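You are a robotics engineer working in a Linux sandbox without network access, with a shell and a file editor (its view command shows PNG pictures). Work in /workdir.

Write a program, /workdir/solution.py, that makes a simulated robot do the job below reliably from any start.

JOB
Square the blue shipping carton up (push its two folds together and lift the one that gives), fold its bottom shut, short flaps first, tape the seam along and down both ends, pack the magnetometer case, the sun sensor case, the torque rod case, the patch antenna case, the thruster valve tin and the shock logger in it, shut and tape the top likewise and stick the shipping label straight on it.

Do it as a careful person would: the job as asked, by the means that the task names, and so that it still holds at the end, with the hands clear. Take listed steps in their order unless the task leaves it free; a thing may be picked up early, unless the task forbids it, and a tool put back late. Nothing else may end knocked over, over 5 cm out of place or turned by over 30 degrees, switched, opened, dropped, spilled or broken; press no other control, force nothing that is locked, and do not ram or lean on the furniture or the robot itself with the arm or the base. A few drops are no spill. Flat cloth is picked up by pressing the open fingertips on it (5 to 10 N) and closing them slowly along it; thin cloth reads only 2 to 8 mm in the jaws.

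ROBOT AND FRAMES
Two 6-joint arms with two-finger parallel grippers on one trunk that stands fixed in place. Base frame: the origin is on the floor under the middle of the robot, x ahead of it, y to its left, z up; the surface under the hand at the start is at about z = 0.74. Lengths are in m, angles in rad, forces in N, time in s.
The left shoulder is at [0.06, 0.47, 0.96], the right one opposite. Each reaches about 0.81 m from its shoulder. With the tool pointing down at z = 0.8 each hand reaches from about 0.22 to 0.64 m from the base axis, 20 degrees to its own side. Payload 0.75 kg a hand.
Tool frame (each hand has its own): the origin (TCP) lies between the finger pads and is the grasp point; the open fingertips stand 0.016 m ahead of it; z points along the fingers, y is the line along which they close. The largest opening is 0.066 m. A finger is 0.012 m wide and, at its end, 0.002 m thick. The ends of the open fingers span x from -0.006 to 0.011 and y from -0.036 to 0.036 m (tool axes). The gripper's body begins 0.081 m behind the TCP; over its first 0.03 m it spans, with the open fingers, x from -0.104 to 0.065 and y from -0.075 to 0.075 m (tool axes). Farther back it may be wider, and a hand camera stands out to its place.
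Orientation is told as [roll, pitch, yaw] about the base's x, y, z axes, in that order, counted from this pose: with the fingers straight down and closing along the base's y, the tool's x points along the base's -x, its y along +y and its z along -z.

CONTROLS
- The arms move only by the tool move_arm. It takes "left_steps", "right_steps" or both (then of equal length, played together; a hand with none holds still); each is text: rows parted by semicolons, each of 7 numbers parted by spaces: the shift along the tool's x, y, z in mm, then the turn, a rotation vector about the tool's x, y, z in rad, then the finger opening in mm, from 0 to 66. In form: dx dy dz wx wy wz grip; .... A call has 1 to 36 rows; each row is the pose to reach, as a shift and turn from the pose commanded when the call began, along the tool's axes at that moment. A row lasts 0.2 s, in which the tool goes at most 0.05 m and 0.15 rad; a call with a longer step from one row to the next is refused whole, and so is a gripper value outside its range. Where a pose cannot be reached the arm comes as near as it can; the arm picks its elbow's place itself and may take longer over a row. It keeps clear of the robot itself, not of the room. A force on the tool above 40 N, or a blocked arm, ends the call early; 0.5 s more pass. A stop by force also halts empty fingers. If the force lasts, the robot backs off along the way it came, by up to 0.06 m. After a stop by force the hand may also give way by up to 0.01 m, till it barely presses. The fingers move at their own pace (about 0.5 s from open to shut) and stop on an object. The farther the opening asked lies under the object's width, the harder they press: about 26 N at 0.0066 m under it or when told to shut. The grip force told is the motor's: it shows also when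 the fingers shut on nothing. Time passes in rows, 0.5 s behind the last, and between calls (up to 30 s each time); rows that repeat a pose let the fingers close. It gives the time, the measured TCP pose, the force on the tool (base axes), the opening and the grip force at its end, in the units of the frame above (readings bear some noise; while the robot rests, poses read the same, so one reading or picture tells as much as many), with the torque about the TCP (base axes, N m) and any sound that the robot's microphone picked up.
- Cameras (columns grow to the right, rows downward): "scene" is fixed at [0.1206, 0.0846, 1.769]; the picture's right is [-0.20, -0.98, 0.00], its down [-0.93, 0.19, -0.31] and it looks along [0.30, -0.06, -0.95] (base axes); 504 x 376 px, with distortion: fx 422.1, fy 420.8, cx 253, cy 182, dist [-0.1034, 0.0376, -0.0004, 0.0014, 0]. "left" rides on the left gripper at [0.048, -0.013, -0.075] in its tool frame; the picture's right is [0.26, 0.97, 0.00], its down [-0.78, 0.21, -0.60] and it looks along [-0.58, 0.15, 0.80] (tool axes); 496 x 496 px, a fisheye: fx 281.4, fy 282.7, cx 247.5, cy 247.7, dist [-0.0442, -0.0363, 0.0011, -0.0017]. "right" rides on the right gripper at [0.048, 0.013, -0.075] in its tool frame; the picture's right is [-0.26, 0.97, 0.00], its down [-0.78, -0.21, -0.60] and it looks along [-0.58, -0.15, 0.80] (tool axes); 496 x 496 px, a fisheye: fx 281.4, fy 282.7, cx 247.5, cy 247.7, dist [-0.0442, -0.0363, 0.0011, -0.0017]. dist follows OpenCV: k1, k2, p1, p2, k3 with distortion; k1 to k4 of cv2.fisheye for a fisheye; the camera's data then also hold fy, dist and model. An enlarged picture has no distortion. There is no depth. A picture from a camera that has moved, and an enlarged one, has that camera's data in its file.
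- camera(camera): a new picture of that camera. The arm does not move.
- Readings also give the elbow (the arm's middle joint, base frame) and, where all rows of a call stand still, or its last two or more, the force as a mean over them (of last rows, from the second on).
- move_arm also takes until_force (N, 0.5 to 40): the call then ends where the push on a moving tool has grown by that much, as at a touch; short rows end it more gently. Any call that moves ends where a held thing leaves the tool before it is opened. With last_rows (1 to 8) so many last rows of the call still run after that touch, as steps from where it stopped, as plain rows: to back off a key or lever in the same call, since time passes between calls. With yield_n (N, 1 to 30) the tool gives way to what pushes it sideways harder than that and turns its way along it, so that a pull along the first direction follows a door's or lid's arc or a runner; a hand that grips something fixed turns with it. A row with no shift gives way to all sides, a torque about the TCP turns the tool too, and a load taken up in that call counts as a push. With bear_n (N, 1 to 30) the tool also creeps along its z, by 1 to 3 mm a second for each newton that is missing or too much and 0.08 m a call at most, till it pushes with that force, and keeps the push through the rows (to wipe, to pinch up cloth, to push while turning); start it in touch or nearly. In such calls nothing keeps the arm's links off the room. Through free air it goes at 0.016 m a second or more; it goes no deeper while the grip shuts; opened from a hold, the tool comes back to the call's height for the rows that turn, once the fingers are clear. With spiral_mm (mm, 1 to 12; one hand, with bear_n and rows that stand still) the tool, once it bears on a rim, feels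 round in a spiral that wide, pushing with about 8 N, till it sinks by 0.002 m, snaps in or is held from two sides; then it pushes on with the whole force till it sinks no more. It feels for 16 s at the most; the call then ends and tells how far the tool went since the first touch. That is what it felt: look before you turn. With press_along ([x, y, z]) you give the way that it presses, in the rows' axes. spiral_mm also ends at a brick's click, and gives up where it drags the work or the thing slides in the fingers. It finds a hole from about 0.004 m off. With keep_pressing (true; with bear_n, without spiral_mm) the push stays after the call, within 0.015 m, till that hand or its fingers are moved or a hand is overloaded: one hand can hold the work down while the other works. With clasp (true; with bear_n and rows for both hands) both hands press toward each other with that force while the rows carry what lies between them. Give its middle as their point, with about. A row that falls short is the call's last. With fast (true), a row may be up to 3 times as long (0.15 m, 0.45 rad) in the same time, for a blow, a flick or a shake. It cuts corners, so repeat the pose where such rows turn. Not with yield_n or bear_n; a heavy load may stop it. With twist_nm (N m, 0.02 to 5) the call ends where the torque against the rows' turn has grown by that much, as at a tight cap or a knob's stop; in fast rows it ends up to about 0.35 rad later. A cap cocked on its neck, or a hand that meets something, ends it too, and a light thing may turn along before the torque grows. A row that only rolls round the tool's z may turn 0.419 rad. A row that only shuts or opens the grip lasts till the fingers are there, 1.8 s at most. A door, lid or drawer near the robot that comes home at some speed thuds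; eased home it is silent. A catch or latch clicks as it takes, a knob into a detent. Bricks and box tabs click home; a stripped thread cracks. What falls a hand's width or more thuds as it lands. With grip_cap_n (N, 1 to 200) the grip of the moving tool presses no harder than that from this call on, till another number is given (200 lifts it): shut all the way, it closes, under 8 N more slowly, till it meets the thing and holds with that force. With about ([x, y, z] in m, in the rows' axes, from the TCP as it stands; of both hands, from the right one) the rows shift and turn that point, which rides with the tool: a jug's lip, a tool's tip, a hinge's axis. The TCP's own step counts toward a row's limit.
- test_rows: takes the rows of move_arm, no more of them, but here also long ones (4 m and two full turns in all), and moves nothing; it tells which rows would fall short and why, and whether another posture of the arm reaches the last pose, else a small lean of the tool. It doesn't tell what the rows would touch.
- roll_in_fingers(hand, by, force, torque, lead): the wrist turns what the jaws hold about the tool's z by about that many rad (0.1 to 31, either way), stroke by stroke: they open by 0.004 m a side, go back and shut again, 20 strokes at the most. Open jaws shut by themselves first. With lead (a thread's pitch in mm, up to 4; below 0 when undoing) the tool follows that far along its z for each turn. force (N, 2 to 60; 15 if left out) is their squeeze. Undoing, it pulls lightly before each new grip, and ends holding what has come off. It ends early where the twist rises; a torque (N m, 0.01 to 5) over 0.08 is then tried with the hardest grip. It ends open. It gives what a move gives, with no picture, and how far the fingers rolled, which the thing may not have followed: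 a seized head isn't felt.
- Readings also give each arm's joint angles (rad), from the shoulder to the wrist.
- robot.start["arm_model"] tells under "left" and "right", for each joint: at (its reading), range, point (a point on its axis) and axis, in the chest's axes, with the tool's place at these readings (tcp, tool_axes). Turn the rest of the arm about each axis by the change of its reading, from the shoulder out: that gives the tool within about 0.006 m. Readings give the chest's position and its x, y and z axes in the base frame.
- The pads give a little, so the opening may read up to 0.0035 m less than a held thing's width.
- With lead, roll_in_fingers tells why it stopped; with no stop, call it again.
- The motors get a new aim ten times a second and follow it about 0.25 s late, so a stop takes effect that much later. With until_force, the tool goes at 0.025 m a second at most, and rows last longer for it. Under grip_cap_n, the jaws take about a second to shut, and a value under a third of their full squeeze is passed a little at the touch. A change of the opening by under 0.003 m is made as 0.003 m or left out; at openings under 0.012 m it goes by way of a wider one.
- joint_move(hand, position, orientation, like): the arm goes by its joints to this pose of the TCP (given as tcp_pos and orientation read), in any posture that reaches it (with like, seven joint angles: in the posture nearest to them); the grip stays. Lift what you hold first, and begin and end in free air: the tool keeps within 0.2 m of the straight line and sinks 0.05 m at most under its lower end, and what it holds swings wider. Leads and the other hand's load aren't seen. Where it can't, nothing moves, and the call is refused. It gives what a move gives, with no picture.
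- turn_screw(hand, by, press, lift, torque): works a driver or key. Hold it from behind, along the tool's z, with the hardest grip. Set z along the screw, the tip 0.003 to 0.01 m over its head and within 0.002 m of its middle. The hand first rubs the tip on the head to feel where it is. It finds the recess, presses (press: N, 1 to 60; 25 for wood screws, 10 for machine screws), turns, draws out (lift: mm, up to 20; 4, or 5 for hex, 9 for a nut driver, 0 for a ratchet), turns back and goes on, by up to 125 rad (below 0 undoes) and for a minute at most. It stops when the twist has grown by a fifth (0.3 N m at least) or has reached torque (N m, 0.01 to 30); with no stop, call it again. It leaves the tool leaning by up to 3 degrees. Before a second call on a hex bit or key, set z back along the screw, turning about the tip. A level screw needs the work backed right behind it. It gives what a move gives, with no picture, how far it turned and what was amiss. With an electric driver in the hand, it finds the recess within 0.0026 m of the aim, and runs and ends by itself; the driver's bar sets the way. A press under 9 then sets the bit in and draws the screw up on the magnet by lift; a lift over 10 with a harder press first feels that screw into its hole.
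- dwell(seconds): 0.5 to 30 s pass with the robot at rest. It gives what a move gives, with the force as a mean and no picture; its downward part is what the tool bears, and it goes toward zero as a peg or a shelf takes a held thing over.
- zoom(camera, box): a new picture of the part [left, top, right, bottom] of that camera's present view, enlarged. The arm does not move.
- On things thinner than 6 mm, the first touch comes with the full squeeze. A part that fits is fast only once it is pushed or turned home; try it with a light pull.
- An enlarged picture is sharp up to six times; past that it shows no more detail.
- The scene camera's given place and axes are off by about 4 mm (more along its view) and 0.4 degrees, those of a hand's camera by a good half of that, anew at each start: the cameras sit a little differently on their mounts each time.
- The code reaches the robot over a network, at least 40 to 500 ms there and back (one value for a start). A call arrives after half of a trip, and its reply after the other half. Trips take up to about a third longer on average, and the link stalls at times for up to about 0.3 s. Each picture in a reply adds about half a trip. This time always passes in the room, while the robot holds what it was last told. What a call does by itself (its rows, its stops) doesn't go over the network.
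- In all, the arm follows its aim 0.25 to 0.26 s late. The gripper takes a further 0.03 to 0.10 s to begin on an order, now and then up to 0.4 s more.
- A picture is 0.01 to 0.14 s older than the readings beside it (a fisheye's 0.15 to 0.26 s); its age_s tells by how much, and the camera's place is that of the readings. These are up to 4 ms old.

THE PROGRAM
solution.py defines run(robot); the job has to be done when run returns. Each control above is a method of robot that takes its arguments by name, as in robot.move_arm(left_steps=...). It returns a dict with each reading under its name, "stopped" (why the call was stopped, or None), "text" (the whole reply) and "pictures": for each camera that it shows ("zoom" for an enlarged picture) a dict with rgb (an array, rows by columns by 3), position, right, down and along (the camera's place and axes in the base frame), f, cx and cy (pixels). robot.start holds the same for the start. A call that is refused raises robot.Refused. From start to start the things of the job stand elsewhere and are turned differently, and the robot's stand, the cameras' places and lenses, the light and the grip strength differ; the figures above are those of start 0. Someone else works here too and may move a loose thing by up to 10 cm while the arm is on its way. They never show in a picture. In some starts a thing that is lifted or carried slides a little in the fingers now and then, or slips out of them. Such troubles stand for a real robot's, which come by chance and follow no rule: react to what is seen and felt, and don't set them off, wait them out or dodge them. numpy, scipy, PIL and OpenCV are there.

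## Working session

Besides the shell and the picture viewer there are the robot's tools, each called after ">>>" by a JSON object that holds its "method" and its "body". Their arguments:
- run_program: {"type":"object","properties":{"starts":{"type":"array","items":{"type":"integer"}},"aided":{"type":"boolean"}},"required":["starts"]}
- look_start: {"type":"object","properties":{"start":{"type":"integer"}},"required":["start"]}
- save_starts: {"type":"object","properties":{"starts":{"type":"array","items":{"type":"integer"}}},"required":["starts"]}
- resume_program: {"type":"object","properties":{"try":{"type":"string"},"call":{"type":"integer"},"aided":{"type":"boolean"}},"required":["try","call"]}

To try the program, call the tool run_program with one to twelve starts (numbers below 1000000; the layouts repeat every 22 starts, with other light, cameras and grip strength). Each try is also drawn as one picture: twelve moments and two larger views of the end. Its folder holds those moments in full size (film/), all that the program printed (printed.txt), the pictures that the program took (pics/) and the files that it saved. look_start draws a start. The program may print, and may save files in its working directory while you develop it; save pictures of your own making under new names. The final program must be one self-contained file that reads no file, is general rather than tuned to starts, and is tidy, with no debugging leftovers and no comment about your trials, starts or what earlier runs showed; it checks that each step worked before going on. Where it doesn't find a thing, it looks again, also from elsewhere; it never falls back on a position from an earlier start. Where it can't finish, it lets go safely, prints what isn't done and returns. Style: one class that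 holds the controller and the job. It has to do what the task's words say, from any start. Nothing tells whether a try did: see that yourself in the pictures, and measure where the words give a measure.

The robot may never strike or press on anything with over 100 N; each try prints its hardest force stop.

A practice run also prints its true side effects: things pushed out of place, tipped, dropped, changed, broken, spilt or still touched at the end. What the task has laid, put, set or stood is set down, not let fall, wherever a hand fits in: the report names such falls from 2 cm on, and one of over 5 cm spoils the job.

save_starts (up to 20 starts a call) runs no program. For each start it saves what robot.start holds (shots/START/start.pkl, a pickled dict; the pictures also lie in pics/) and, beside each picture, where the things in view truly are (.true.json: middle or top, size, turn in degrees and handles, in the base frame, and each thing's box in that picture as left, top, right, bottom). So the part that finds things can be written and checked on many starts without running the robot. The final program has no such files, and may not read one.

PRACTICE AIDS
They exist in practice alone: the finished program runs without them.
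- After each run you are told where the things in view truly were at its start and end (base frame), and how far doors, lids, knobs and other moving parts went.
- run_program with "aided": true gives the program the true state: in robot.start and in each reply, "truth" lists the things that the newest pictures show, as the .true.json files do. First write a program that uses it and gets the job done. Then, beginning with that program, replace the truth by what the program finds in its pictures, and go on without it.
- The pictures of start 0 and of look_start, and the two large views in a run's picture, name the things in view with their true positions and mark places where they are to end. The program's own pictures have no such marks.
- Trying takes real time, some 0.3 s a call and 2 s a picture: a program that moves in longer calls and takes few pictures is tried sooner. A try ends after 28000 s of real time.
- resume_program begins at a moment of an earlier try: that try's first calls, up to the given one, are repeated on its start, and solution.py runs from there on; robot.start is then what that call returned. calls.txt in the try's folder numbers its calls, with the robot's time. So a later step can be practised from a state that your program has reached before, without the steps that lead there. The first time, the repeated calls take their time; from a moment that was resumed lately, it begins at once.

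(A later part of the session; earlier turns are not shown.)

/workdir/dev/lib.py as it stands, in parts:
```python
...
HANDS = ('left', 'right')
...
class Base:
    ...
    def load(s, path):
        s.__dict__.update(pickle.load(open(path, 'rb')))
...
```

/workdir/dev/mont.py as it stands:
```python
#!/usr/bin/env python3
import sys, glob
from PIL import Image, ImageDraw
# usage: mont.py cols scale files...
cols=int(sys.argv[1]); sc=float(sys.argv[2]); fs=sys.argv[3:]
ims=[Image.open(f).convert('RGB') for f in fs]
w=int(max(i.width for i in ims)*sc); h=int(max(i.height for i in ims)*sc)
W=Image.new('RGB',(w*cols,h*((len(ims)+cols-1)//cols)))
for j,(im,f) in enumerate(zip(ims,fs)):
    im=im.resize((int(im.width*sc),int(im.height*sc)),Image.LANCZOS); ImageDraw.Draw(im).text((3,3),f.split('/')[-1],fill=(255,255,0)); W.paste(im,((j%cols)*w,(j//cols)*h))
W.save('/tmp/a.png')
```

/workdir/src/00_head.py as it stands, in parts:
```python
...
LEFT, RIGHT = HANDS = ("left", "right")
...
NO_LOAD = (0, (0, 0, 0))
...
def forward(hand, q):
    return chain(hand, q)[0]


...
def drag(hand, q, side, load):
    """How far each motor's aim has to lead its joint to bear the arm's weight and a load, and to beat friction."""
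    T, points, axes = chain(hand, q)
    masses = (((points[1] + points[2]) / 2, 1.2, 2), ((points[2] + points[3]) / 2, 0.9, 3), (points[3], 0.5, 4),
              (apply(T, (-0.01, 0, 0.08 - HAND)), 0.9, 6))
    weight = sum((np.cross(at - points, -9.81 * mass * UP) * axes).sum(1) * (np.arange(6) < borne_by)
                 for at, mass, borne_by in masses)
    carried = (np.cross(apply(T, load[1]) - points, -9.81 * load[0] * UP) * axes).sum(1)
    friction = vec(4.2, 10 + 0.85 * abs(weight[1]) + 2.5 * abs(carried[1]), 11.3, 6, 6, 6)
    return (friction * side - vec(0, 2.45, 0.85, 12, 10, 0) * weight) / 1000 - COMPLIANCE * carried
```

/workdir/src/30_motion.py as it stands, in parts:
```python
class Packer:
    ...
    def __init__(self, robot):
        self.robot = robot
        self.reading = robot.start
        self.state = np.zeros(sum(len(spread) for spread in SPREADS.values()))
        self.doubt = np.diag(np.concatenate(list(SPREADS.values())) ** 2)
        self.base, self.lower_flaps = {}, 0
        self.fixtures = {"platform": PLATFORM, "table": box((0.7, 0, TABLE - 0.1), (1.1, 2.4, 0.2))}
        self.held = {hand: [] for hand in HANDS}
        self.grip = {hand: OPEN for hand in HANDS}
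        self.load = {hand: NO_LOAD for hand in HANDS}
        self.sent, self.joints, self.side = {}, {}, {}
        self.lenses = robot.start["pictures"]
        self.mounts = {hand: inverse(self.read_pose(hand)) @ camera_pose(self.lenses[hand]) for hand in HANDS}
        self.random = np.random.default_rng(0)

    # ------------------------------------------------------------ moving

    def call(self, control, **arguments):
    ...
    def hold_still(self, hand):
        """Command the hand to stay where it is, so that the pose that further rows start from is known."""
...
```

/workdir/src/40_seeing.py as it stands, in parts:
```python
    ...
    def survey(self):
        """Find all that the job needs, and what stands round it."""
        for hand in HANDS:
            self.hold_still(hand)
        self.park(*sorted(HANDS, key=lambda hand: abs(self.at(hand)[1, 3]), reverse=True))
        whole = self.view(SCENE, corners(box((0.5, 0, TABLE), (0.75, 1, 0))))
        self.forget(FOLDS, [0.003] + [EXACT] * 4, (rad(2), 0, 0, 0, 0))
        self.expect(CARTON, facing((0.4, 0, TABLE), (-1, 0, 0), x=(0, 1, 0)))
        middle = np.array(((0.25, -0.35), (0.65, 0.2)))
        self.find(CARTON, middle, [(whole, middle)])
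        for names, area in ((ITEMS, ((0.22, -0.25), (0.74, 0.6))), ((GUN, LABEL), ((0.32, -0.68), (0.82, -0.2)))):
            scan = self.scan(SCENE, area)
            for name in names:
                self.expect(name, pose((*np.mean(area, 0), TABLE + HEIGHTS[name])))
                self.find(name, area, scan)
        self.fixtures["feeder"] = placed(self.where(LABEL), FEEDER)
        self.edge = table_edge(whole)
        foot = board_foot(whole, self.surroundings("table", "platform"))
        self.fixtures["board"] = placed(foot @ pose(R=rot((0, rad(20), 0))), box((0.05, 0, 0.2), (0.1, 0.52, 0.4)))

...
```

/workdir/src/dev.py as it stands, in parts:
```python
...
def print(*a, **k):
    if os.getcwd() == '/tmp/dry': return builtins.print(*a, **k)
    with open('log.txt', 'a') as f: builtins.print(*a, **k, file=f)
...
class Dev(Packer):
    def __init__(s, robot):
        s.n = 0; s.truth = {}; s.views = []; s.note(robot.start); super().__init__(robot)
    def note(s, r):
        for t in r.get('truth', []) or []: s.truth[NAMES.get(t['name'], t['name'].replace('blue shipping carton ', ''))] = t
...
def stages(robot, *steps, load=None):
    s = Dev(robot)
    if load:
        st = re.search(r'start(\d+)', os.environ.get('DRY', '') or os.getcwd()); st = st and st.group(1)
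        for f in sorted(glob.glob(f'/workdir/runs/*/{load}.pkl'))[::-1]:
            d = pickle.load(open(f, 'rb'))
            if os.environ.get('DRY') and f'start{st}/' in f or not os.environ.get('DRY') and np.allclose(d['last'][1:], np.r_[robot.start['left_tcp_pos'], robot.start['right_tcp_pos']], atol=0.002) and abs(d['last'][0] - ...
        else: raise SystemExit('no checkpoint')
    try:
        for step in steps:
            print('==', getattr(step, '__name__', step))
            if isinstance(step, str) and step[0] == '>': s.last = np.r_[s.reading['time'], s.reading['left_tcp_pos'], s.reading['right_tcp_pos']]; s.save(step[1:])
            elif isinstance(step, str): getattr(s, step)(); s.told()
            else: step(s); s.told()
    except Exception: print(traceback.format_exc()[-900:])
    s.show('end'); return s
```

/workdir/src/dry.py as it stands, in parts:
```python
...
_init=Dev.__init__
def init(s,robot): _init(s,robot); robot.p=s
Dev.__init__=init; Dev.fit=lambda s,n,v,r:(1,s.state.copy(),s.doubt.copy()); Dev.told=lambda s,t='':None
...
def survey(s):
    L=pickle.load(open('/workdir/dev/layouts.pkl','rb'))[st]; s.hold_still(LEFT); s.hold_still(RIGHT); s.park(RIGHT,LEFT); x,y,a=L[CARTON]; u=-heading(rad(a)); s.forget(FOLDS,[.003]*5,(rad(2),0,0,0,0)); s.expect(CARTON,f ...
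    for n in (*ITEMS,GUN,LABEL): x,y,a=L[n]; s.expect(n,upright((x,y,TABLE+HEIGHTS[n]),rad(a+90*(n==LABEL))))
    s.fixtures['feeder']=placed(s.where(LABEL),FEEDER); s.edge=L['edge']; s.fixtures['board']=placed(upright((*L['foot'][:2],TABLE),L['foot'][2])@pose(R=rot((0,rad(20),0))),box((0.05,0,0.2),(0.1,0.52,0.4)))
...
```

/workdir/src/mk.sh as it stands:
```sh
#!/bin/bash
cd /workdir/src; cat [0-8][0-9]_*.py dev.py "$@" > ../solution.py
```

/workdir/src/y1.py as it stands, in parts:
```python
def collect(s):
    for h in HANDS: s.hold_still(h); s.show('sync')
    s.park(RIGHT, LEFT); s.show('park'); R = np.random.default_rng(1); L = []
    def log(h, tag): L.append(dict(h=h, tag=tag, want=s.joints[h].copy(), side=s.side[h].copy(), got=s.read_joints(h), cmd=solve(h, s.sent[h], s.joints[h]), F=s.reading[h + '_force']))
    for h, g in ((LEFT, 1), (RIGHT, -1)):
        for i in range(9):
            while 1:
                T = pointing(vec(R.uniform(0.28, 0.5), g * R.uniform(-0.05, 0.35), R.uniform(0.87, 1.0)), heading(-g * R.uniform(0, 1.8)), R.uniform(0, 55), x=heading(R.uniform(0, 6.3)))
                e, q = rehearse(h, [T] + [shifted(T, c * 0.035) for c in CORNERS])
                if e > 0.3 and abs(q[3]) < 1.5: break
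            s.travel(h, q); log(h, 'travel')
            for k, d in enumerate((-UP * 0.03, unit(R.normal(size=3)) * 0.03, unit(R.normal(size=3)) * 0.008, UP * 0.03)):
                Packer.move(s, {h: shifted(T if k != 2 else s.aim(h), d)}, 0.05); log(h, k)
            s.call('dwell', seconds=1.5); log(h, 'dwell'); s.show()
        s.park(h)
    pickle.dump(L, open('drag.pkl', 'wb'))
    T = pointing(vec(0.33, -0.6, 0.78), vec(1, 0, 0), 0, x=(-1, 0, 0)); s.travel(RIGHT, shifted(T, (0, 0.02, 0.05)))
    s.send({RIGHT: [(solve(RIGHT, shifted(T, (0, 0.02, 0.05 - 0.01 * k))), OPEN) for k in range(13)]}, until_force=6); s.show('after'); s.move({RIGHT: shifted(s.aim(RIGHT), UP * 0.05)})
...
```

>>> {"method": "run_program", "body": {"starts": [3,5,8]}}

```text
start 3: the program crashed; ended at 1 s after 1 calls; force stops 0; side effects: none; picture: runs/056_start3/film.png
truly, at the start (base frame, m): magnetometer case middle [0.64, 0.16, 0.754], turned -96.0 degrees; blue shipping carton inside top [0.425, 0.005, 0.828], turned -90.0 degrees; sun sensor case middle [0.371, 0.182, 0.753], turned 133.0 degrees; torque rod case middle [0.575, 0.305, 0.754], turned 88.0 degrees; patch antenna case middle [0.5, 0.313, 0.751], turned -145.0 degrees; thruster valve tin middle [0.651, 0.271, 0.756], turned 103.0 degrees; shock logger middle [0.383, 0.393, 0.75], turned -32.0 degrees; shipping label middle [0.735, -0.4, 0.815], turned -90.0 degrees; blue shipping carton back bottom flap middle [0.376, -0.165, 0.752], turned to 0.0 degrees (shut 90.0, open 0.0); blue shipping carton front bottom flap middle [0.376, 0.005, 0.742], turned to 0.0 degrees (shut 90.0, open 0.0); blue shipping carton left bottom flap middle [0.38, 0.04, 0.749], turned to 0.0 degrees (shut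 90.0, open 0.0); blue shipping carton back wall middle [0.47, -0.165, 0.752], turned to 178.0 degrees (shut 90.0, open 0.0); blue shipping carton left wall middle [0.47, 0.04, 0.749], turned to 2.0 degrees (shut 90.0, open 0.0); blue shipping carton left top flap middle [0.56, 0.04, 0.749], turned to 0.0 degrees (shut 90.0, open 0.0); blue shipping carton back top flap middle [0.564, -0.165, 0.752], turned to 0.0 degrees (shut 90.0, open 0.0); blue shipping carton front top flap middle [0.564, 0.005, 0.742], turned to 0.0 degrees (shut 90.0, open 0.0)
truly, at the end (base frame, m): magnetometer case middle [0.64, 0.16, 0.754], turned -96.0 degrees; blue shipping carton inside top [0.425, 0.005, 0.828], turned -90.0 degrees; sun sensor case middle [0.371, 0.182, 0.753], turned 133.0 degrees; torque rod case middle [0.575, 0.305, 0.754], turned 88.0 degrees; patch antenna case middle [0.5, 0.313, 0.751], turned -145.0 degrees; thruster valve tin middle [0.651, 0.271, 0.756], turned 103.0 degrees; shock logger middle [0.383, 0.393, 0.75], turned -32.0 degrees; shipping label middle [0.735, -0.4, 0.815], turned -90.0 degrees; blue shipping carton back bottom flap middle [0.376, -0.165, 0.752], turned to 0.0 degrees (shut 90.0, open 0.0); blue shipping carton front bottom flap middle [0.376, 0.005, 0.742], turned to 0.0 degrees (shut 90.0, open 0.0); blue shipping carton left bottom flap middle [0.38, 0.04, 0.749], turned to 0.0 degrees (shut 90.0, open 0.0); blue shipping carton back wall middle [0.47, -0.165, 0.752], turned to 178.0 degrees (shut 90.0, open 0.0); blue shipping carton left wall middle [0.47, 0.04, 0.749], turned to 2.0 degrees (shut 90.0, open 0.0); blue shipping carton left top flap middle [0.56, 0.04, 0.749], turned to 0.0 degrees (shut 90.0, open 0.0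); blue shipping carton back top flap middle [0.564, -0.165, 0.752], turned to 0.0 degrees (shut 90.0, open 0.0); blue shipping carton front top flap middle [0.564, 0.005, 0.742], turned to 0.0 degrees (shut 90.0, open 0.0)
truly, parts that move: blue shipping carton back bottom flap turns from 90 (shut) to 0 (open) degrees: 0 at the start, 0 to 0 on the way, 0 at the end; blue shipping carton front bottom flap turns from 90 (shut) to 0 (open) degrees: 0 at the start, 0 to 0 on the way, 0 at the end; blue shipping carton left bottom flap turns from 90 (shut) to 0 (open) degrees: 0 at the start, 0 to 0 on the way, 0 at the end; blue shipping carton back wall turns from 90 (shut) to 0 (open) degrees: 178 at the start, 178 to 178 on the way, 178 at the end; blue shipping carton left wall turns from 90 (shut) to 0 (open) degrees: 2 at the start, 2 to 2 on the way, 2 at the end; blue shipping carton left top flap turns from 90 (shut) to 0 (open) degrees: 0 at the start, 0 to 0 on the way, 0 at the end; blue shipping carton back top flap turns from 90 (shut) to 0 (open) degrees: 0 at the start, 0 to 0 on the way, 0 at the end; blue shipping carton front top flap turns from 90 (shut) to 0 (open) degrees: 0 at the start, 0 to 0 on the way, 0 at the end
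Traceback (most recent call last):
  File "solution.py", line 1136, in run
    def run(robot): stages(robot, collect)
                    ~~~~~~^^^^^^^^^^^^^^^^
  File "solution.py", line 1117, in stages
    s.show('end'); return s
    ~~~~~~^^^^^^^
  File "solution.py", line 1071, in show
    o += f" | {h[0]} {s.at(h)[:3,3]} e{np.round(s.lag(h)*1000).astype(int)} F{np.round(s.reading[h+'_force']).astype(int)} g{s.gap(h)*1000:.1f}"
                                                ~~~~~^^^
  File "solution.py", line 554, in lag
    return self.at(hand)[:3, 3] - self.aim(hand)[:3, 3]
                                  ~~~~~~~~^^^^^^
  File "solution.py", line 550, in aim
    return forward(hand, self.joints[hand] + self.offsets(hand))
                         ~~~~~~~~~~~^^^^^^
KeyError: 'right'

start 5: the program crashed; ended at 1 s after 1 calls; force stops 0; side effects: none; picture: runs/056_start5/film.png
truly, at the start (base frame, m): blue shipping carton middle [0.358, 0.023, 0.742], turned -89.0 degrees; magnetometer case middle [0.479, 0.206, 0.754], turned -82.0 degrees; blue shipping carton inside top [0.314, 0.022, 0.828], turned -89.0 degrees; sun sensor case middle [0.447, 0.36, 0.753], turned 106.0 degrees; torque rod case middle [0.589, 0.177, 0.754], turned -20.0 degrees; patch antenna case middle [0.486, 0.456, 0.751], turned 139.0 degrees; thruster valve tin middle [0.39, 0.237, 0.756], turned 4.0 degrees; shock logger middle [0.347, 0.336, 0.75], turned 145.0 degrees; shipping label middle [0.727, -0.324, 0.815], turned -91.0 degrees; blue shipping carton back wall middle [0.362, -0.147, 0.752], turned to 178.0 degrees (shut 90.0, open 0.0); blue shipping carton back bottom flap middle [0.268, -0.149, 0.752], turned to 0.0 degrees (shut 90.0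, open 0.0); blue shipping carton left wall middle [0.357, 0.058, 0.749], turned to 2.0 degrees (shut 90.0, open 0.0); blue shipping carton front bottom flap middle [0.264, 0.021, 0.742], turned to 0.0 degrees (shut 90.0, open 0.0); blue shipping carton back top flap middle [0.456, -0.145, 0.752], turned to 0.0 degrees (shut 90.0, open 0.0); blue shipping carton left bottom flap middle [0.267, 0.056, 0.749], turned to 0.0 degrees (shut 90.0, open 0.0); blue shipping carton front top flap middle [0.452, 0.025, 0.742], turned to 0.0 degrees (shut 90.0, open 0.0)
truly, at the end (base frame, m): blue shipping carton middle [0.358, 0.023, 0.742], turned -89.0 degrees; magnetometer case middle [0.479, 0.206, 0.754], turned -82.0 degrees; blue shipping carton inside top [0.314, 0.022, 0.828], turned -89.0 degrees; sun sensor case middle [0.447, 0.36, 0.753], turned 106.0 degrees; torque rod case middle [0.589, 0.177, 0.754], turned -20.0 degrees; patch antenna case middle [0.486, 0.456, 0.751], turned 139.0 degrees; thruster valve tin middle [0.39, 0.237, 0.756], turned 4.0 degrees; shock logger middle [0.347, 0.336, 0.75], turned 145.0 degrees; shipping label middle [0.727, -0.324, 0.815], turned -91.0 degrees; blue shipping carton back wall middle [0.362, -0.147, 0.752], turned to 178.0 degrees (shut 90.0, open 0.0); blue shipping carton back bottom flap middle [0.268, -0.149, 0.752], turned to 0.0 degrees (shut 90.0, open 0.0); blue shipping carton left wall middle [0.357, 0.058, 0.749], turned to 2.0 degrees (shut 90.0, open 0.0); blue shipping carton front bottom flap middle [0.264, 0.021, 0.742], turned to 0.0 degrees (shut 90.0, open 0.0); blue shipping carton back top flap middle [0.456, -0.145, 0.752], turned to 0.0 degrees (shut 90.0, open 0.0); blue shipping carton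 left bottom flap middle [0.267, 0.056, 0.749], turned to 0.0 degrees (shut 90.0, open 0.0); blue shipping carton front top flap middle [0.452, 0.025, 0.742], turned to 0.0 degrees (shut 90.0, open 0.0)
truly, parts that move: blue shipping carton back wall turns from 90 (shut) to 0 (open) degrees: 178 at the start, 178 to 178 on the way, 178 at the end; blue shipping carton back bottom flap turns from 90 (shut) to 0 (open) degrees: 0 at the start, 0 to 0 on the way, 0 at the end; blue shipping carton left wall turns from 90 (shut) to 0 (open) degrees: 2 at the start, 2 to 2 on the way, 2 at the end; blue shipping carton front bottom flap turns from 90 (shut) to 0 (open) degrees: 0 at the start, 0 to 0 on the way, 0 at the end; blue shipping carton back top flap turns from 90 (shut) to 0 (open) degrees: 0 at the start, 0 to 0 on the way, 0 at the end; blue shipping carton left bottom flap turns from 90 (shut) to 0 (open) degrees: 0 at the start, 0 to 0 on the way, 0 at the end; blue shipping carton front top flap turns from 90 (shut) to 0 (open) degrees: 0 at the start, 0 to 0 on the way, 0 at the end
Traceback (most recent call last):
  File "solution.py", line 1136, in run
    def run(robot): stages(robot, collect)
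                    ~~~~~~^^^^^^^^^^^^^^^^
  File "solution.py", line 1117, in stages
    s.show('end'); return s
    ~~~~~~^^^^^^^
  File "solution.py", line 1071, in show
    o += f" | {h[0]} {s.at(h)[:3,3]} e{np.round(s.lag(h)*1000).astype(int)} F{np.round(s.reading[h+'_force']).astype(int)} g{s.gap(h)*1000:.1f}"
                                                ~~~~~^^^
  File "solution.py", line 554, in lag
    return self.at(hand)[:3, 3] - self.aim(hand)[:3, 3]
                                  ~~~~~~~~^^^^^^
  File "solution.py", line 550, in aim
    return forward(hand, self.joints[hand] + self.offsets(hand))
                         ~~~~~~~~~~~^^^^^^
KeyError: 'right'

start 8: the program crashed; ended at 1 s after 1 calls; force stops 0; side effects: none; picture: runs/056_start8/film.png
truly, at the start (base frame, m): blue shipping carton middle [0.396, -0.042, 0.742], turned -89.0 degrees; magnetometer case middle [0.553, 0.166, 0.754], turned 115.0 degrees; blue shipping carton inside top [0.351, -0.043, 0.828], turned -89.0 degrees; sun sensor case middle [0.293, 0.323, 0.753], turned 84.0 degrees; torque rod case middle [0.381, 0.162, 0.754], turned 129.0 degrees; patch antenna case middle [0.48, 0.294, 0.751], turned 128.0 degrees; thruster valve tin middle [0.368, 0.384, 0.756], turned -117.0 degrees; shock logger middle [0.284, 0.19, 0.75], turned 113.0 degrees; shipping label middle [0.678, -0.421, 0.815], turned -109.0 degrees; blue shipping carton left bottom flap middle [0.305, -0.008, 0.749], turned to 0.0 degrees (shut 90.0, open 0.0); blue shipping carton front bottom flap middle [0.302, -0.043, 0.742], turned to 0.0 degrees (shut 90.0, open 0.0); blue shipping carton left wall middle [0.395, -0.007, 0.749], turned to 2.0 degrees (shut 90.0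, open 0.0); blue shipping carton back bottom flap middle [0.304, -0.213, 0.752], turned to 0.0 degrees (shut 90.0, open 0.0); blue shipping carton back wall middle [0.398, -0.212, 0.752], turned to 178.0 degrees (shut 90.0, open 0.0); blue shipping carton left top flap middle [0.485, -0.006, 0.749], turned to 0.0 degrees (shut 90.0, open 0.0); blue shipping carton front top flap middle [0.49, -0.041, 0.742], turned to 0.0 degrees (shut 90.0, open 0.0)
truly, at the end (base frame, m): blue shipping carton middle [0.396, -0.042, 0.742], turned -89.0 degrees; magnetometer case middle [0.553, 0.166, 0.754], turned 115.0 degrees; blue shipping carton inside top [0.351, -0.043, 0.828], turned -89.0 degrees; sun sensor case middle [0.293, 0.323, 0.753], turned 84.0 degrees; torque rod case middle [0.381, 0.162, 0.754], turned 129.0 degrees; patch antenna case middle [0.48, 0.294, 0.751], turned 128.0 degrees; thruster valve tin middle [0.368, 0.384, 0.756], turned -117.0 degrees; shock logger middle [0.284, 0.19, 0.75], turned 113.0 degrees; shipping label middle [0.678, -0.421, 0.815], turned -109.0 degrees; blue shipping carton left bottom flap middle [0.305, -0.008, 0.749], turned to 0.0 degrees (shut 90.0, open 0.0); blue shipping carton front bottom flap middle [0.302, -0.043, 0.742], turned to 0.0 degrees (shut 90.0, open 0.0); blue shipping carton left wall middle [0.395, -0.007, 0.749], turned to 2.0 degrees (shut 90.0, open 0.0); blue shipping carton back bottom flap middle [0.304, -0.213, 0.752], turned to 0.0 degrees (shut 90.0, open 0.0); blue shipping carton back wall middle [0.398, -0.212, 0.752], turned to 178.0 degrees (shut 90.0, open 0.0); blue shipping carton left top flap middle [0.485, -0.006, 0.749], turned to 0.0 degrees (shut 90.0, open 0.0); blue shipping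 carton front top flap middle [0.49, -0.041, 0.742], turned to 0.0 degrees (shut 90.0, open 0.0)
truly, parts that move: blue shipping carton left bottom flap turns from 90 (shut) to 0 (open) degrees: 0 at the start, 0 to 0 on the way, 0 at the end; blue shipping carton front bottom flap turns from 90 (shut) to 0 (open) degrees: 0 at the start, 0 to 0 on the way, 0 at the end; blue shipping carton left wall turns from 90 (shut) to 0 (open) degrees: 2 at the start, 2 to 2 on the way, 2 at the end; blue shipping carton back bottom flap turns from 90 (shut) to 0 (open) degrees: 0 at the start, 0 to 0 on the way, 0 at the end; blue shipping carton back wall turns from 90 (shut) to 0 (open) degrees: 178 at the start, 178 to 178 on the way, 178 at the end; blue shipping carton left top flap turns from 90 (shut) to 0 (open) degrees: 0 at the start, 0 to 0 on the way, 0 at the end; blue shipping carton front top flap turns from 90 (shut) to 0 (open) degrees: 0 at the start, 0 to 0 on the way, 0 at the end
Traceback (most recent call last):
  File "solution.py", line 1136, in run
    def run(robot): stages(robot, collect)
                    ~~~~~~^^^^^^^^^^^^^^^^
  File "solution.py", line 1117, in stages
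    s.show('end'); return s
    ~~~~~~^^^^^^^
  File "solution.py", line 1071, in show
    o += f" | {h[0]} {s.at(h)[:3,3]} e{np.round(s.lag(h)*1000).astype(int)} F{np.round(s.reading[h+'_force']).astype(int)} g{s.gap(h)*1000:.1f}"
                                                ~~~~~^^^
  File "solution.py", line 554, in lag
    return self.at(hand)[:3, 3] - self.aim(hand)[:3, 3]
                                  ~~~~~~~~^^^^^^
  File "solution.py", line 550, in aim
    return forward(hand, self.joints[hand] + self.offsets(hand))
                         ~~~~~~~~~~~^^^^^^
KeyError: 'right'
```

```bash
cd /workdir/src; python3 - <<'E'
s=open('40_seeing.py').read()
s=s.replace('''        for hand in HANDS:
            self.hold_still(hand)
''','')
open('40_seeing.py','w').write(s)
s=open('30_motion.py').read()
s=s.replace('''        self.random = np.random.default_rng(0)
''','''        self.random = np.random.default_rng(0)
        for hand in HANDS:
            self.hold_still(hand)
''')
open('30_motion.py','w').write(s)
s=open('dry.py').read()
s=s.replace(" s.hold_still(LEFT); s.hold_still(RIGHT);","").replace("_init(s,robot); robot.p=s","robot.p=s; _init(s,robot)")
open('dry.py','w').write(s)
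s=open('dev.py').read()
s=s.replace("    def __init__(s, robot):\n        s.n = 0; s.truth = {}; s.views = []; s.note(robot.start); super().__init__(robot)\n","    def __init__(s, robot, resumed=False):\n        s.n = 0; s.truth = {}; s.views = []; s.note(robot.start)\n        if resumed: s.robot = robot; s.reading = robot.start\n        else: super().__init__(robot)\n").replace("s = Dev(robot)","s = Dev(robot, bool(load))")
open('dev.py','w').write(s)
s=open('dry.py').read()
s=s.replace("def init(s,robot): robot.p=s; _init(s,robot)","def init(s,robot,*a): robot.p=s; _init(s,robot,*a)")
open('dry.py','w').write(s)
E
sed -i "s/    for h in HANDS: s.hold_still(h); s.show('sync')/    s.show('sync')/" y1.py; ./mk.sh y1.py; ./dry.py 3 | tail -5
```

```text
== collect
dry end 3 236.3000000000001
```

>>> {"method": "run_program", "body": {"starts": [3,5,8], "aided": true}}

```text
start 3: the program ran to its end; ended at 239 s after 120 calls; force stops 0; side effects: none; picture: runs/057_start3/film.png
truly, at the start (base frame, m): magnetometer case middle [0.64, 0.16, 0.754], turned -96.0 degrees; blue shipping carton inside top [0.425, 0.005, 0.828], turned -90.0 degrees; sun sensor case middle [0.371, 0.182, 0.753], turned 133.0 degrees; torque rod case middle [0.575, 0.305, 0.754], turned 88.0 degrees; patch antenna case middle [0.5, 0.313, 0.751], turned -145.0 degrees; thruster valve tin middle [0.651, 0.271, 0.756], turned 103.0 degrees; shock logger middle [0.383, 0.393, 0.75], turned -32.0 degrees; shipping label middle [0.735, -0.4, 0.815], turned -90.0 degrees; blue shipping carton back bottom flap middle [0.376, -0.165, 0.752], turned to 0.0 degrees (shut 90.0, open 0.0); blue shipping carton front bottom flap middle [0.376, 0.005, 0.742], turned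 to 0.0 degrees (shut 90.0, open 0.0); blue shipping carton left bottom flap middle [0.38, 0.04, 0.749], turned to 0.0 degrees (shut 90.0, open 0.0); blue shipping carton back wall middle [0.47, -0.165, 0.752], turned to 178.0 degrees (shut 90.0, open 0.0); blue shipping carton left wall middle [0.47, 0.04, 0.749], turned to 2.0 degrees (shut 90.0, open 0.0); blue shipping carton left top flap middle [0.56, 0.04, 0.749], turned to 0.0 degrees (shut 90.0, open 0.0); blue shipping carton back top flap middle [0.564, -0.165, 0.752], turned to 0.0 degrees (shut 90.0, open 0.0); blue shipping carton front top flap middle [0.564, 0.005, 0.742], turned to 0.0 degrees (shut 90.0, open 0.0)
truly, at the end (base frame, m): magnetometer case middle [0.64, 0.16, 0.754], turned -96.0 degrees; blue shipping carton inside top [0.425, 0.005, 0.828], turned -90.0 degrees; sun sensor case middle [0.371, 0.182, 0.753], turned 133.0 degrees; torque rod case middle [0.575, 0.305, 0.754], turned 88.0 degrees; patch antenna case middle [0.5, 0.313, 0.751], turned -145.0 degrees; thruster valve tin middle [0.651, 0.271, 0.756], turned 103.0 degrees; shock logger middle [0.383, 0.393, 0.75], turned -32.0 degrees; shipping label middle [0.735, -0.4, 0.815], turned -90.0 degrees; red tape gun middle [0.488, -0.418, 0.769], turned 5.0 degrees; blue shipping carton right wall middle [0.47, -0.2, 0.745], turned to 2.0 degrees (shut 90.0, open 0.0); blue shipping carton back bottom flap middle [0.376, -0.165, 0.752], turned to 0.0 degrees (shut 90.0, open 0.0); blue shipping carton back wall middle [0.47, -0.165, 0.752], turned to 178.0 degrees (shut 90.0, open 0.0)
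truly, parts that move: blue shipping carton back bottom flap turns from 90 (shut) to 0 (open) degrees: 0 at the start, 0 to 0 on the way, 0 at the end; blue shipping carton front bottom flap turns from 90 (shut) to 0 (open) degrees: 0 at the start, 0 to 0 on the way, 0 at the end; blue shipping carton left bottom flap turns from 90 (shut) to 0 (open) degrees: 0 at the start, 0 to 0 on the way, 0 at the end; blue shipping carton back wall turns from 90 (shut) to 0 (open) degrees: 178 at the start, 178 to 178 on the way, 178 at the end; blue shipping carton left wall turns from 90 (shut) to 0 (open) degrees: 2 at the start, 2 to 2 on the way, 2 at the end; blue shipping carton left top flap turns from 90 (shut) to 0 (open) degrees: 0 at the start, 0 to 0 on the way, 0 at the end; blue shipping carton back top flap turns from 90 (shut) to 0 (open) degrees: 0 at the start, 0 to 0 on the way, 0 at the end; blue shipping carton front top flap turns from 90 (shut) to 0 (open) degrees: 0 at the start, 0 to 0 on the way, 0 at the end

start 5: the program ran to its end; ended at 246 s after 120 calls; force stops 0; side effects: none; picture: runs/057_start5/film.png
truly, at the start (base frame, m): blue shipping carton middle [0.358, 0.023, 0.742], turned -89.0 degrees; magnetometer case middle [0.479, 0.206, 0.754], turned -82.0 degrees; blue shipping carton inside top [0.314, 0.022, 0.828], turned -89.0 degrees; sun sensor case middle [0.447, 0.36, 0.753], turned 106.0 degrees; torque rod case middle [0.589, 0.177, 0.754], turned -20.0 degrees; patch antenna case middle [0.486, 0.456, 0.751], turned 139.0 degrees; thruster valve tin middle [0.39, 0.237, 0.756], turned 4.0 degrees; shock logger middle [0.347, 0.336, 0.75], turned 145.0 degrees; shipping label middle [0.727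, -0.324, 0.815], turned -91.0 degrees; blue shipping carton back wall middle [0.362, -0.147, 0.752], turned to 178.0 degrees (shut 90.0, open 0.0); blue shipping carton back bottom flap middle [0.268, -0.149, 0.752], turned to 0.0 degrees (shut 90.0, open 0.0); blue shipping carton left wall middle [0.357, 0.058, 0.749], turned to 2.0 degrees (shut 90.0, open 0.0); blue shipping carton front bottom flap middle [0.264, 0.021, 0.742], turned to 0.0 degrees (shut 90.0, open 0.0); blue shipping carton back top flap middle [0.456, -0.145, 0.752], turned to 0.0 degrees (shut 90.0, open 0.0); blue shipping carton left bottom flap middle [0.267, 0.056, 0.749], turned to 0.0 degrees (shut 90.0, open 0.0); blue shipping carton front top flap middle [0.452, 0.025, 0.742], turned to 0.0 degrees (shut 90.0, open 0.0)
truly, at the end (base frame, m): blue shipping carton middle [0.358, 0.023, 0.742], turned -89.0 degrees; magnetometer case middle [0.479, 0.206, 0.754], turned -82.0 degrees; blue shipping carton inside top [0.314, 0.022, 0.828], turned -89.0 degrees; sun sensor case middle [0.447, 0.36, 0.753], turned 106.0 degrees; torque rod case middle [0.589, 0.177, 0.754], turned -20.0 degrees; patch antenna case middle [0.486, 0.456, 0.751], turned 139.0 degrees; thruster valve tin middle [0.39, 0.237, 0.756], turned 4.0 degrees; shock logger middle [0.347, 0.336, 0.75], turned 145.0 degrees; shipping label middle [0.727, -0.324, 0.815], turned -91.0 degrees; red tape gun middle [0.456, -0.417, 0.769], turned -11.0 degrees; blue shipping carton back wall middle [0.362, -0.147, 0.752], turned to 178.0 degrees (shut 90.0, open 0.0); blue shipping carton back bottom flap middle [0.268, -0.149, 0.752], turned to 0.0 degrees (shut 90.0, open 0.0)
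truly, parts that move: blue shipping carton back wall turns from 90 (shut) to 0 (open) degrees: 178 at the start, 178 to 178 on the way, 178 at the end; blue shipping carton back bottom flap turns from 90 (shut) to 0 (open) degrees: 0 at the start, 0 to 0 on the way, 0 at the end; blue shipping carton left wall turns from 90 (shut) to 0 (open) degrees: 2 at the start, 2 to 2 on the way, 2 at the end; blue shipping carton front bottom flap turns from 90 (shut) to 0 (open) degrees: 0 at the start, 0 to 0 on the way, 0 at the end; blue shipping carton back top flap turns from 90 (shut) to 0 (open) degrees: 0 at the start, 0 to 0 on the way, 0 at the end; blue shipping carton left bottom flap turns from 90 (shut) to 0 (open) degrees: 0 at the start, 0 to 0 on the way, 0 at the end; blue shipping carton front top flap turns from 90 (shut) to 0 (open) degrees: 0 at the start, 0 to 0 on the way, 0 at the end; blue shipping carton left top flap turns from 90 (shut) to 0 (open) degrees: 0 at the start, 0 to 0 on the way, 0 at the end

start 8: the program ran to its end; ended at 261 s after 120 calls; force stops 0; side effects: none; picture: runs/057_start8/film.png
truly, at the start (base frame, m): blue shipping carton middle [0.396, -0.042, 0.742], turned -89.0 degrees; magnetometer case middle [0.553, 0.166, 0.754], turned 115.0 degrees; blue shipping carton inside top [0.351, -0.043, 0.828], turned -89.0 degrees; sun sensor case middle [0.293, 0.323, 0.753], turned 84.0 degrees; torque rod case middle [0.381, 0.162, 0.754], turned 129.0 degrees; patch antenna case middle [0.48, 0.294, 0.751], turned 128.0 degrees; thruster valve tin middle [0.368, 0.384, 0.756], turned -117.0 degrees; shock logger middle [0.284, 0.19, 0.75], turned 113.0 degrees; shipping label middle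 [0.678, -0.421, 0.815], turned -109.0 degrees; blue shipping carton left bottom flap middle [0.305, -0.008, 0.749], turned to 0.0 degrees (shut 90.0, open 0.0); blue shipping carton front bottom flap middle [0.302, -0.043, 0.742], turned to 0.0 degrees (shut 90.0, open 0.0); blue shipping carton left wall middle [0.395, -0.007, 0.749], turned to 2.0 degrees (shut 90.0, open 0.0); blue shipping carton back bottom flap middle [0.304, -0.213, 0.752], turned to 0.0 degrees (shut 90.0, open 0.0); blue shipping carton back wall middle [0.398, -0.212, 0.752], turned to 178.0 degrees (shut 90.0, open 0.0); blue shipping carton left top flap middle [0.485, -0.006, 0.749], turned to 0.0 degrees (shut 90.0, open 0.0); blue shipping carton front top flap middle [0.49, -0.041, 0.742], turned to 0.0 degrees (shut 90.0, open 0.0)
truly, at the end (base frame, m): blue shipping carton middle [0.396, -0.042, 0.742], turned -89.0 degrees; magnetometer case middle [0.553, 0.166, 0.754], turned 115.0 degrees; blue shipping carton inside top [0.351, -0.043, 0.828], turned -89.0 degrees; sun sensor case middle [0.293, 0.323, 0.753], turned 84.0 degrees; torque rod case middle [0.381, 0.162, 0.754], turned 129.0 degrees; patch antenna case middle [0.48, 0.294, 0.751], turned 128.0 degrees; thruster valve tin middle [0.368, 0.384, 0.756], turned -117.0 degrees; shock logger middle [0.284, 0.19, 0.75], turned 113.0 degrees; shipping label middle [0.678, -0.421, 0.815], turned -109.0 degrees; red tape gun middle [0.397, -0.44, 0.769], turned 23.0 degrees; blue shipping carton right bottom flap middle [0.309, -0.248, 0.745], turned to -0.0 degrees (shut 90.0, open 0.0); blue shipping carton right wall middle [0.398, -0.247, 0.745], turned to 2.0 degrees (shut 90.0, open 0.0); blue shipping carton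 back bottom flap middle [0.304, -0.213, 0.752], turned to 0.0 degrees (shut 90.0, open 0.0); blue shipping carton back wall middle [0.398, -0.212, 0.752], turned to 178.0 degrees (shut 90.0, open 0.0); blue shipping carton back top flap middle [0.492, -0.211, 0.752], turned to 0.0 degrees (shut 90.0, open 0.0); label feeder middle [0.702, -0.429, 0.777], turned -109.0 degrees
truly, parts that move: blue shipping carton left bottom flap turns from 90 (shut) to 0 (open) degrees: 0 at the start, 0 to 0 on the way, 0 at the end; blue shipping carton front bottom flap turns from 90 (shut) to 0 (open) degrees: 0 at the start, 0 to 0 on the way, 0 at the end; blue shipping carton left wall turns from 90 (shut) to 0 (open) degrees: 2 at the start, 2 to 2 on the way, 2 at the end; blue shipping carton back bottom flap turns from 90 (shut) to 0 (open) degrees: 0 at the start, 0 to 0 on the way, 0 at the end; blue shipping carton back wall turns from 90 (shut) to 0 (open) degrees: 178 at the start, 178 to 178 on the way, 178 at the end; blue shipping carton left top flap turns from 90 (shut) to 0 (open) degrees: 0 at the start, 0 to 0 on the way, 0 at the end; blue shipping carton front top flap turns from 90 (shut) to 0 (open) degrees: 0 at the start, 0 to 0 on the way, 0 at the end; blue shipping carton back top flap turns from 90 (shut) to 0 (open) degrees: 0 at the start, 0 to 0 on the way, 0 at the end
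```

```bash
cd /workdir; cat > dev/fit2.py <<'E'
exec(open('/workdir/dev/off.py').read())
for st in (3,5,8):
  L=pickle.load(open(f'/workdir/runs/057_start{st}/drag.pkl','rb'))
  for h in HANDS:
    M=[l for l in L if l['h']==h]
    E=np.array([(forward(h,l['got'])[:3,3]-forward(h,l['want'])[:3,3])*1000 for l in M]); tags=[l['tag'] for l in M]
    print(st,h,'mean',E.mean(0).round(1),'sd',E.std(0).round(1),'z by tag',[(t,round(E[[x==t for x in tags],2].mean(),1)) for t in ('travel',0,1,2,3,'dwell')])
    o=''
    for j in range(6):
        X=[];Y=[]
        for l in M:
            if l['tag']=='dwell': continue
            g=drag(h,l['want'],np.zeros(6),NO_LOAD); f=drag(h,l['want'],l['side'],NO_LOAD)-g
            X.append([f[j],g[j]+1e-9]); Y.append((l['cmd']-l['got'])[j])
        X=np.array(X);Y=np.array(Y); c=np.linalg.lstsq(X,Y,rcond=1e-4)[0]
        o+=f' | {c.round(2)} {np.std(Y-X.sum(1))*1000:.1f}>{np.std(Y-X@c)*1000:.1f}'
    print('    ',o)
E
python3 dev/fit2.py; tail -7 runs/057_start3/log.txt | cut -c1-250; head -3 runs/057_start3/log.txt | cut -c1-200; head -3 runs/057_start3/calls.txt; tail -3 runs/057_start3/calls.txt
```

```text
3 left mean [-0.8  0.4 -0. ] sd [0.9 0.9 1.3] z by tag [('travel', np.float64(-0.1)), (0, np.float64(0.1)), (1, np.float64(-0.8)), (2, np.float64(-0.2)), (3, np.float64(0.1)), ('dwell', np.float64(0.7))]
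      | [ 0.7 -0. ] 2.5>2.1 | [1.04 0.88] 2.3>2.2 | [0.93 1.84] 3.3>3.3 | [0.7  1.01] 4.9>4.6 | [0.81 0.27] 4.4>4.0 | [ 0.64 -0.  ] 5.8>5.4
3 right mean [-0.6 -0.3 -0.3] sd [0.9 0.9 1. ] z by tag [('travel', np.float64(0.1)), (0, np.float64(-0.8)), (1, np.float64(-0.6)), (2, np.float64(-0.9)), (3, np.float64(-0.1)), ('dwell', np.float64(0.6))]
      | [0.56 0.  ] 2.6>1.9 | [0.97 0.96] 2.4>2.3 | [0.77 1.49] 4.6>3.9 | [0.39 0.73] 4.8>3.3 | [0.81 0.73] 4.0>3.9 | [0.65 0.  ] 5.2>4.7
5 left mean [-1.   0.3 -0.4] sd [1.  0.9 1.4] z by tag [('travel', np.float64(-0.0)), (0, np.float64(-0.8)), (1, np.float64(-0.7)), (2, np.float64(-0.6)), (3, np.float64(-0.2)), ('dwell', np.float64(0.3))]
      | [ 0.57 -0.  ] 2.6>2.0 | [1.01 0.88] 2.1>1.9 | [0.84 2.  ] 3.5>3.0 | [0.07 0.85] 9.8>8.3 | [1.02 0.24] 3.3>3.4 | [ 0.09 -0.  ] 10.5>9.0
5 right mean [-0.7 -0.3 -0.1] sd [1.  0.8 1. ] z by tag [('travel', np.float64(0.4)), (0, np.float64(-0.8)), (1, np.float64(0.2)), (2, np.float64(-0.3)), (3, np.float64(-0.2)), ('dwell', np.float64(0.4))]
      | [0.64 0.  ] 2.3>1.7 | [0.96 0.88] 2.0>1.8 | [0.84 1.79] 3.0>2.5 | [0.6  0.74] 4.0>3.2 | [0.76 0.09] 3.7>3.1 | [0.86 0.  ] 4.2>4.2
8 left mean [-0.6  0.3 -0.6] sd [1.3 1.4 1.9] z by tag [('travel', np.float64(-1.0)), (0, np.float64(-0.8)), (1, np.float64(-1.6)), (2, np.float64(-0.9)), (3, np.float64(0.2)), ('dwell', np.float64(0.7))]
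      | [ 0.54 -0.  ] 3.1>2.5 | [1.07 0.95] 3.2>2.9 | [0.74 1.85] 5.5>4.7 | [0.64 0.88] 6.2>5.8 | [ 0.75 -0.17] 4.3>3.7 | [ 0.46 -0.  ] 8.2>7.6
8 right mean [-0.4 -0.4 -0.1] sd [1.1 1.1 1.4] z by tag [('travel', np.float64(-0.0)), (0, np.float64(-0.8)), (1, np.float64(-0.4)), (2, np.float64(-0.8)), (3, np.float64(0.4)), ('dwell', np.float64(1.1))]
      | [0.69 0.  ] 3.5>3.2 | [1.03 0.97] 2.7>2.6 | [0.83 1.34] 4.2>3.8 | [0.28 1.01] 5.5>3.7 | [0.74 1.04] 4.3>4.0 | [0.62 0.  ] 5.3>4.7
[108] t=209  | l [0.148 0.607 1.04 ] e[-3 -4 -3] F[0 0 0] g65.9 | r [ 0.443 -0.21   0.978] e[ 0  0 -1] F[-5 -3 -2] g65.9
[114] t=221  | l [0.148 0.607 1.04 ] e[-3 -4 -3] F[0 0 0] g65.9 | r [ 0.383 -0.306  0.941] e[ 1 -2 -1] F[-3 -3  0] g65.9
[118] t=237 STOP stopped in row 11 (right hand): the force on the tool changed by as much as was asked; the commanded | l [0.148 0.607 1.04 ] e[-3 -4 -3] F[ 0 -1  1] g65.9 | r [ 0.328 -0.577  0.742] e[-2  3 32] F[0 1 3] g65.8
[119] t=238 after | l [0.148 0.607 1.04 ] e[-3 -4 -3] F[ 0 -1  0] g65.9 | r [ 0.328 -0.577  0.742] e[0 0 0] F[2 0 2] g65.9
[120] t=239 mv | l [0.148 0.607 1.04 ] e[-3 -4 -3] F[0 0 0] g65.9 | r [ 0.328 -0.577  0.792] e[0 0 1] F[-2  0 -3] g65.9
 truth None bbf=0 fbf=0 lbf=0 bw=178 lw=2 ltf=0 btf=0 ftf=0 gun ([0.488, -0.418, 0.769], 5.0, 0)
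[120] t=239 end | l [0.148 0.607 1.04 ] e[-3 -4 -3] F[0 0 0] g65.9 | r [ 0.328 -0.577  0.792] e[0 0 1] F[-2  0 -3] g65.9
== collect
[2] t=2 sync | l [0.312 0.168 1.043] e[0 0 0] F[ 2 -1  1] g65.9 | r [ 0.276 -0.087  1.033] e[0 0 0] F[3 4 3] g65.9
[4] t=11 park | l [0.15  0.611 1.041] e[-1  0 -2] F[2 2 3] g65.9 | r [ 0.15  -0.611  1.042] e[-1  0 -1] F[ 2 -2  1] g65.9
1 0.8 s joint_move
2 1.6 s joint_move
3 6.8 s move_arm
118 237.2 s move_arm
119 238.0 s joint_move
120 238.9 s move_arm
```

```bash
cd /workdir; sed -i 's/friction = vec(4.2, 10 + 0.85 \* abs(weight\[1\]) + 2.5 \* abs(carried\[1\]), 11.3, 6, 6, 6)/friction = vec(2.7, 10 + 0.85 * abs(weight[1]) + 2.5 * abs(carried[1]), 9.6, 3.2, 4.8, 3.6)/; s/vec(0, 2.45, 0.85, 12, 10, 0) \* weight/vec(0, 2.3, 1.4, 11, 6, 0) * weight/' src/00_head.py; grep -n "friction" src/00_head.py; dev/mont.py 3 0.7 runs/055_start0/f0007*.png runs/055_start0/f0017*.png runs/055_start0/f0057*.png runs/055_start3/f0007*.png runs/055_start3/f0010*.png runs/055_start3/f0014*.png
```

```text
194:    """How far each motor's aim has to lead its joint to bear the arm's weight and a load, and to beat friction."""
201:    friction = vec(2.7, 10 + 0.85 * abs(weight[1]) + 2.5 * abs(carried[1]), 9.6, 3.2, 4.8, 3.6)
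202:    return (friction * side - vec(0, 2.3, 1.4, 11, 6, 0) * weight) / 1000 - COMPLIANCE * carried
```

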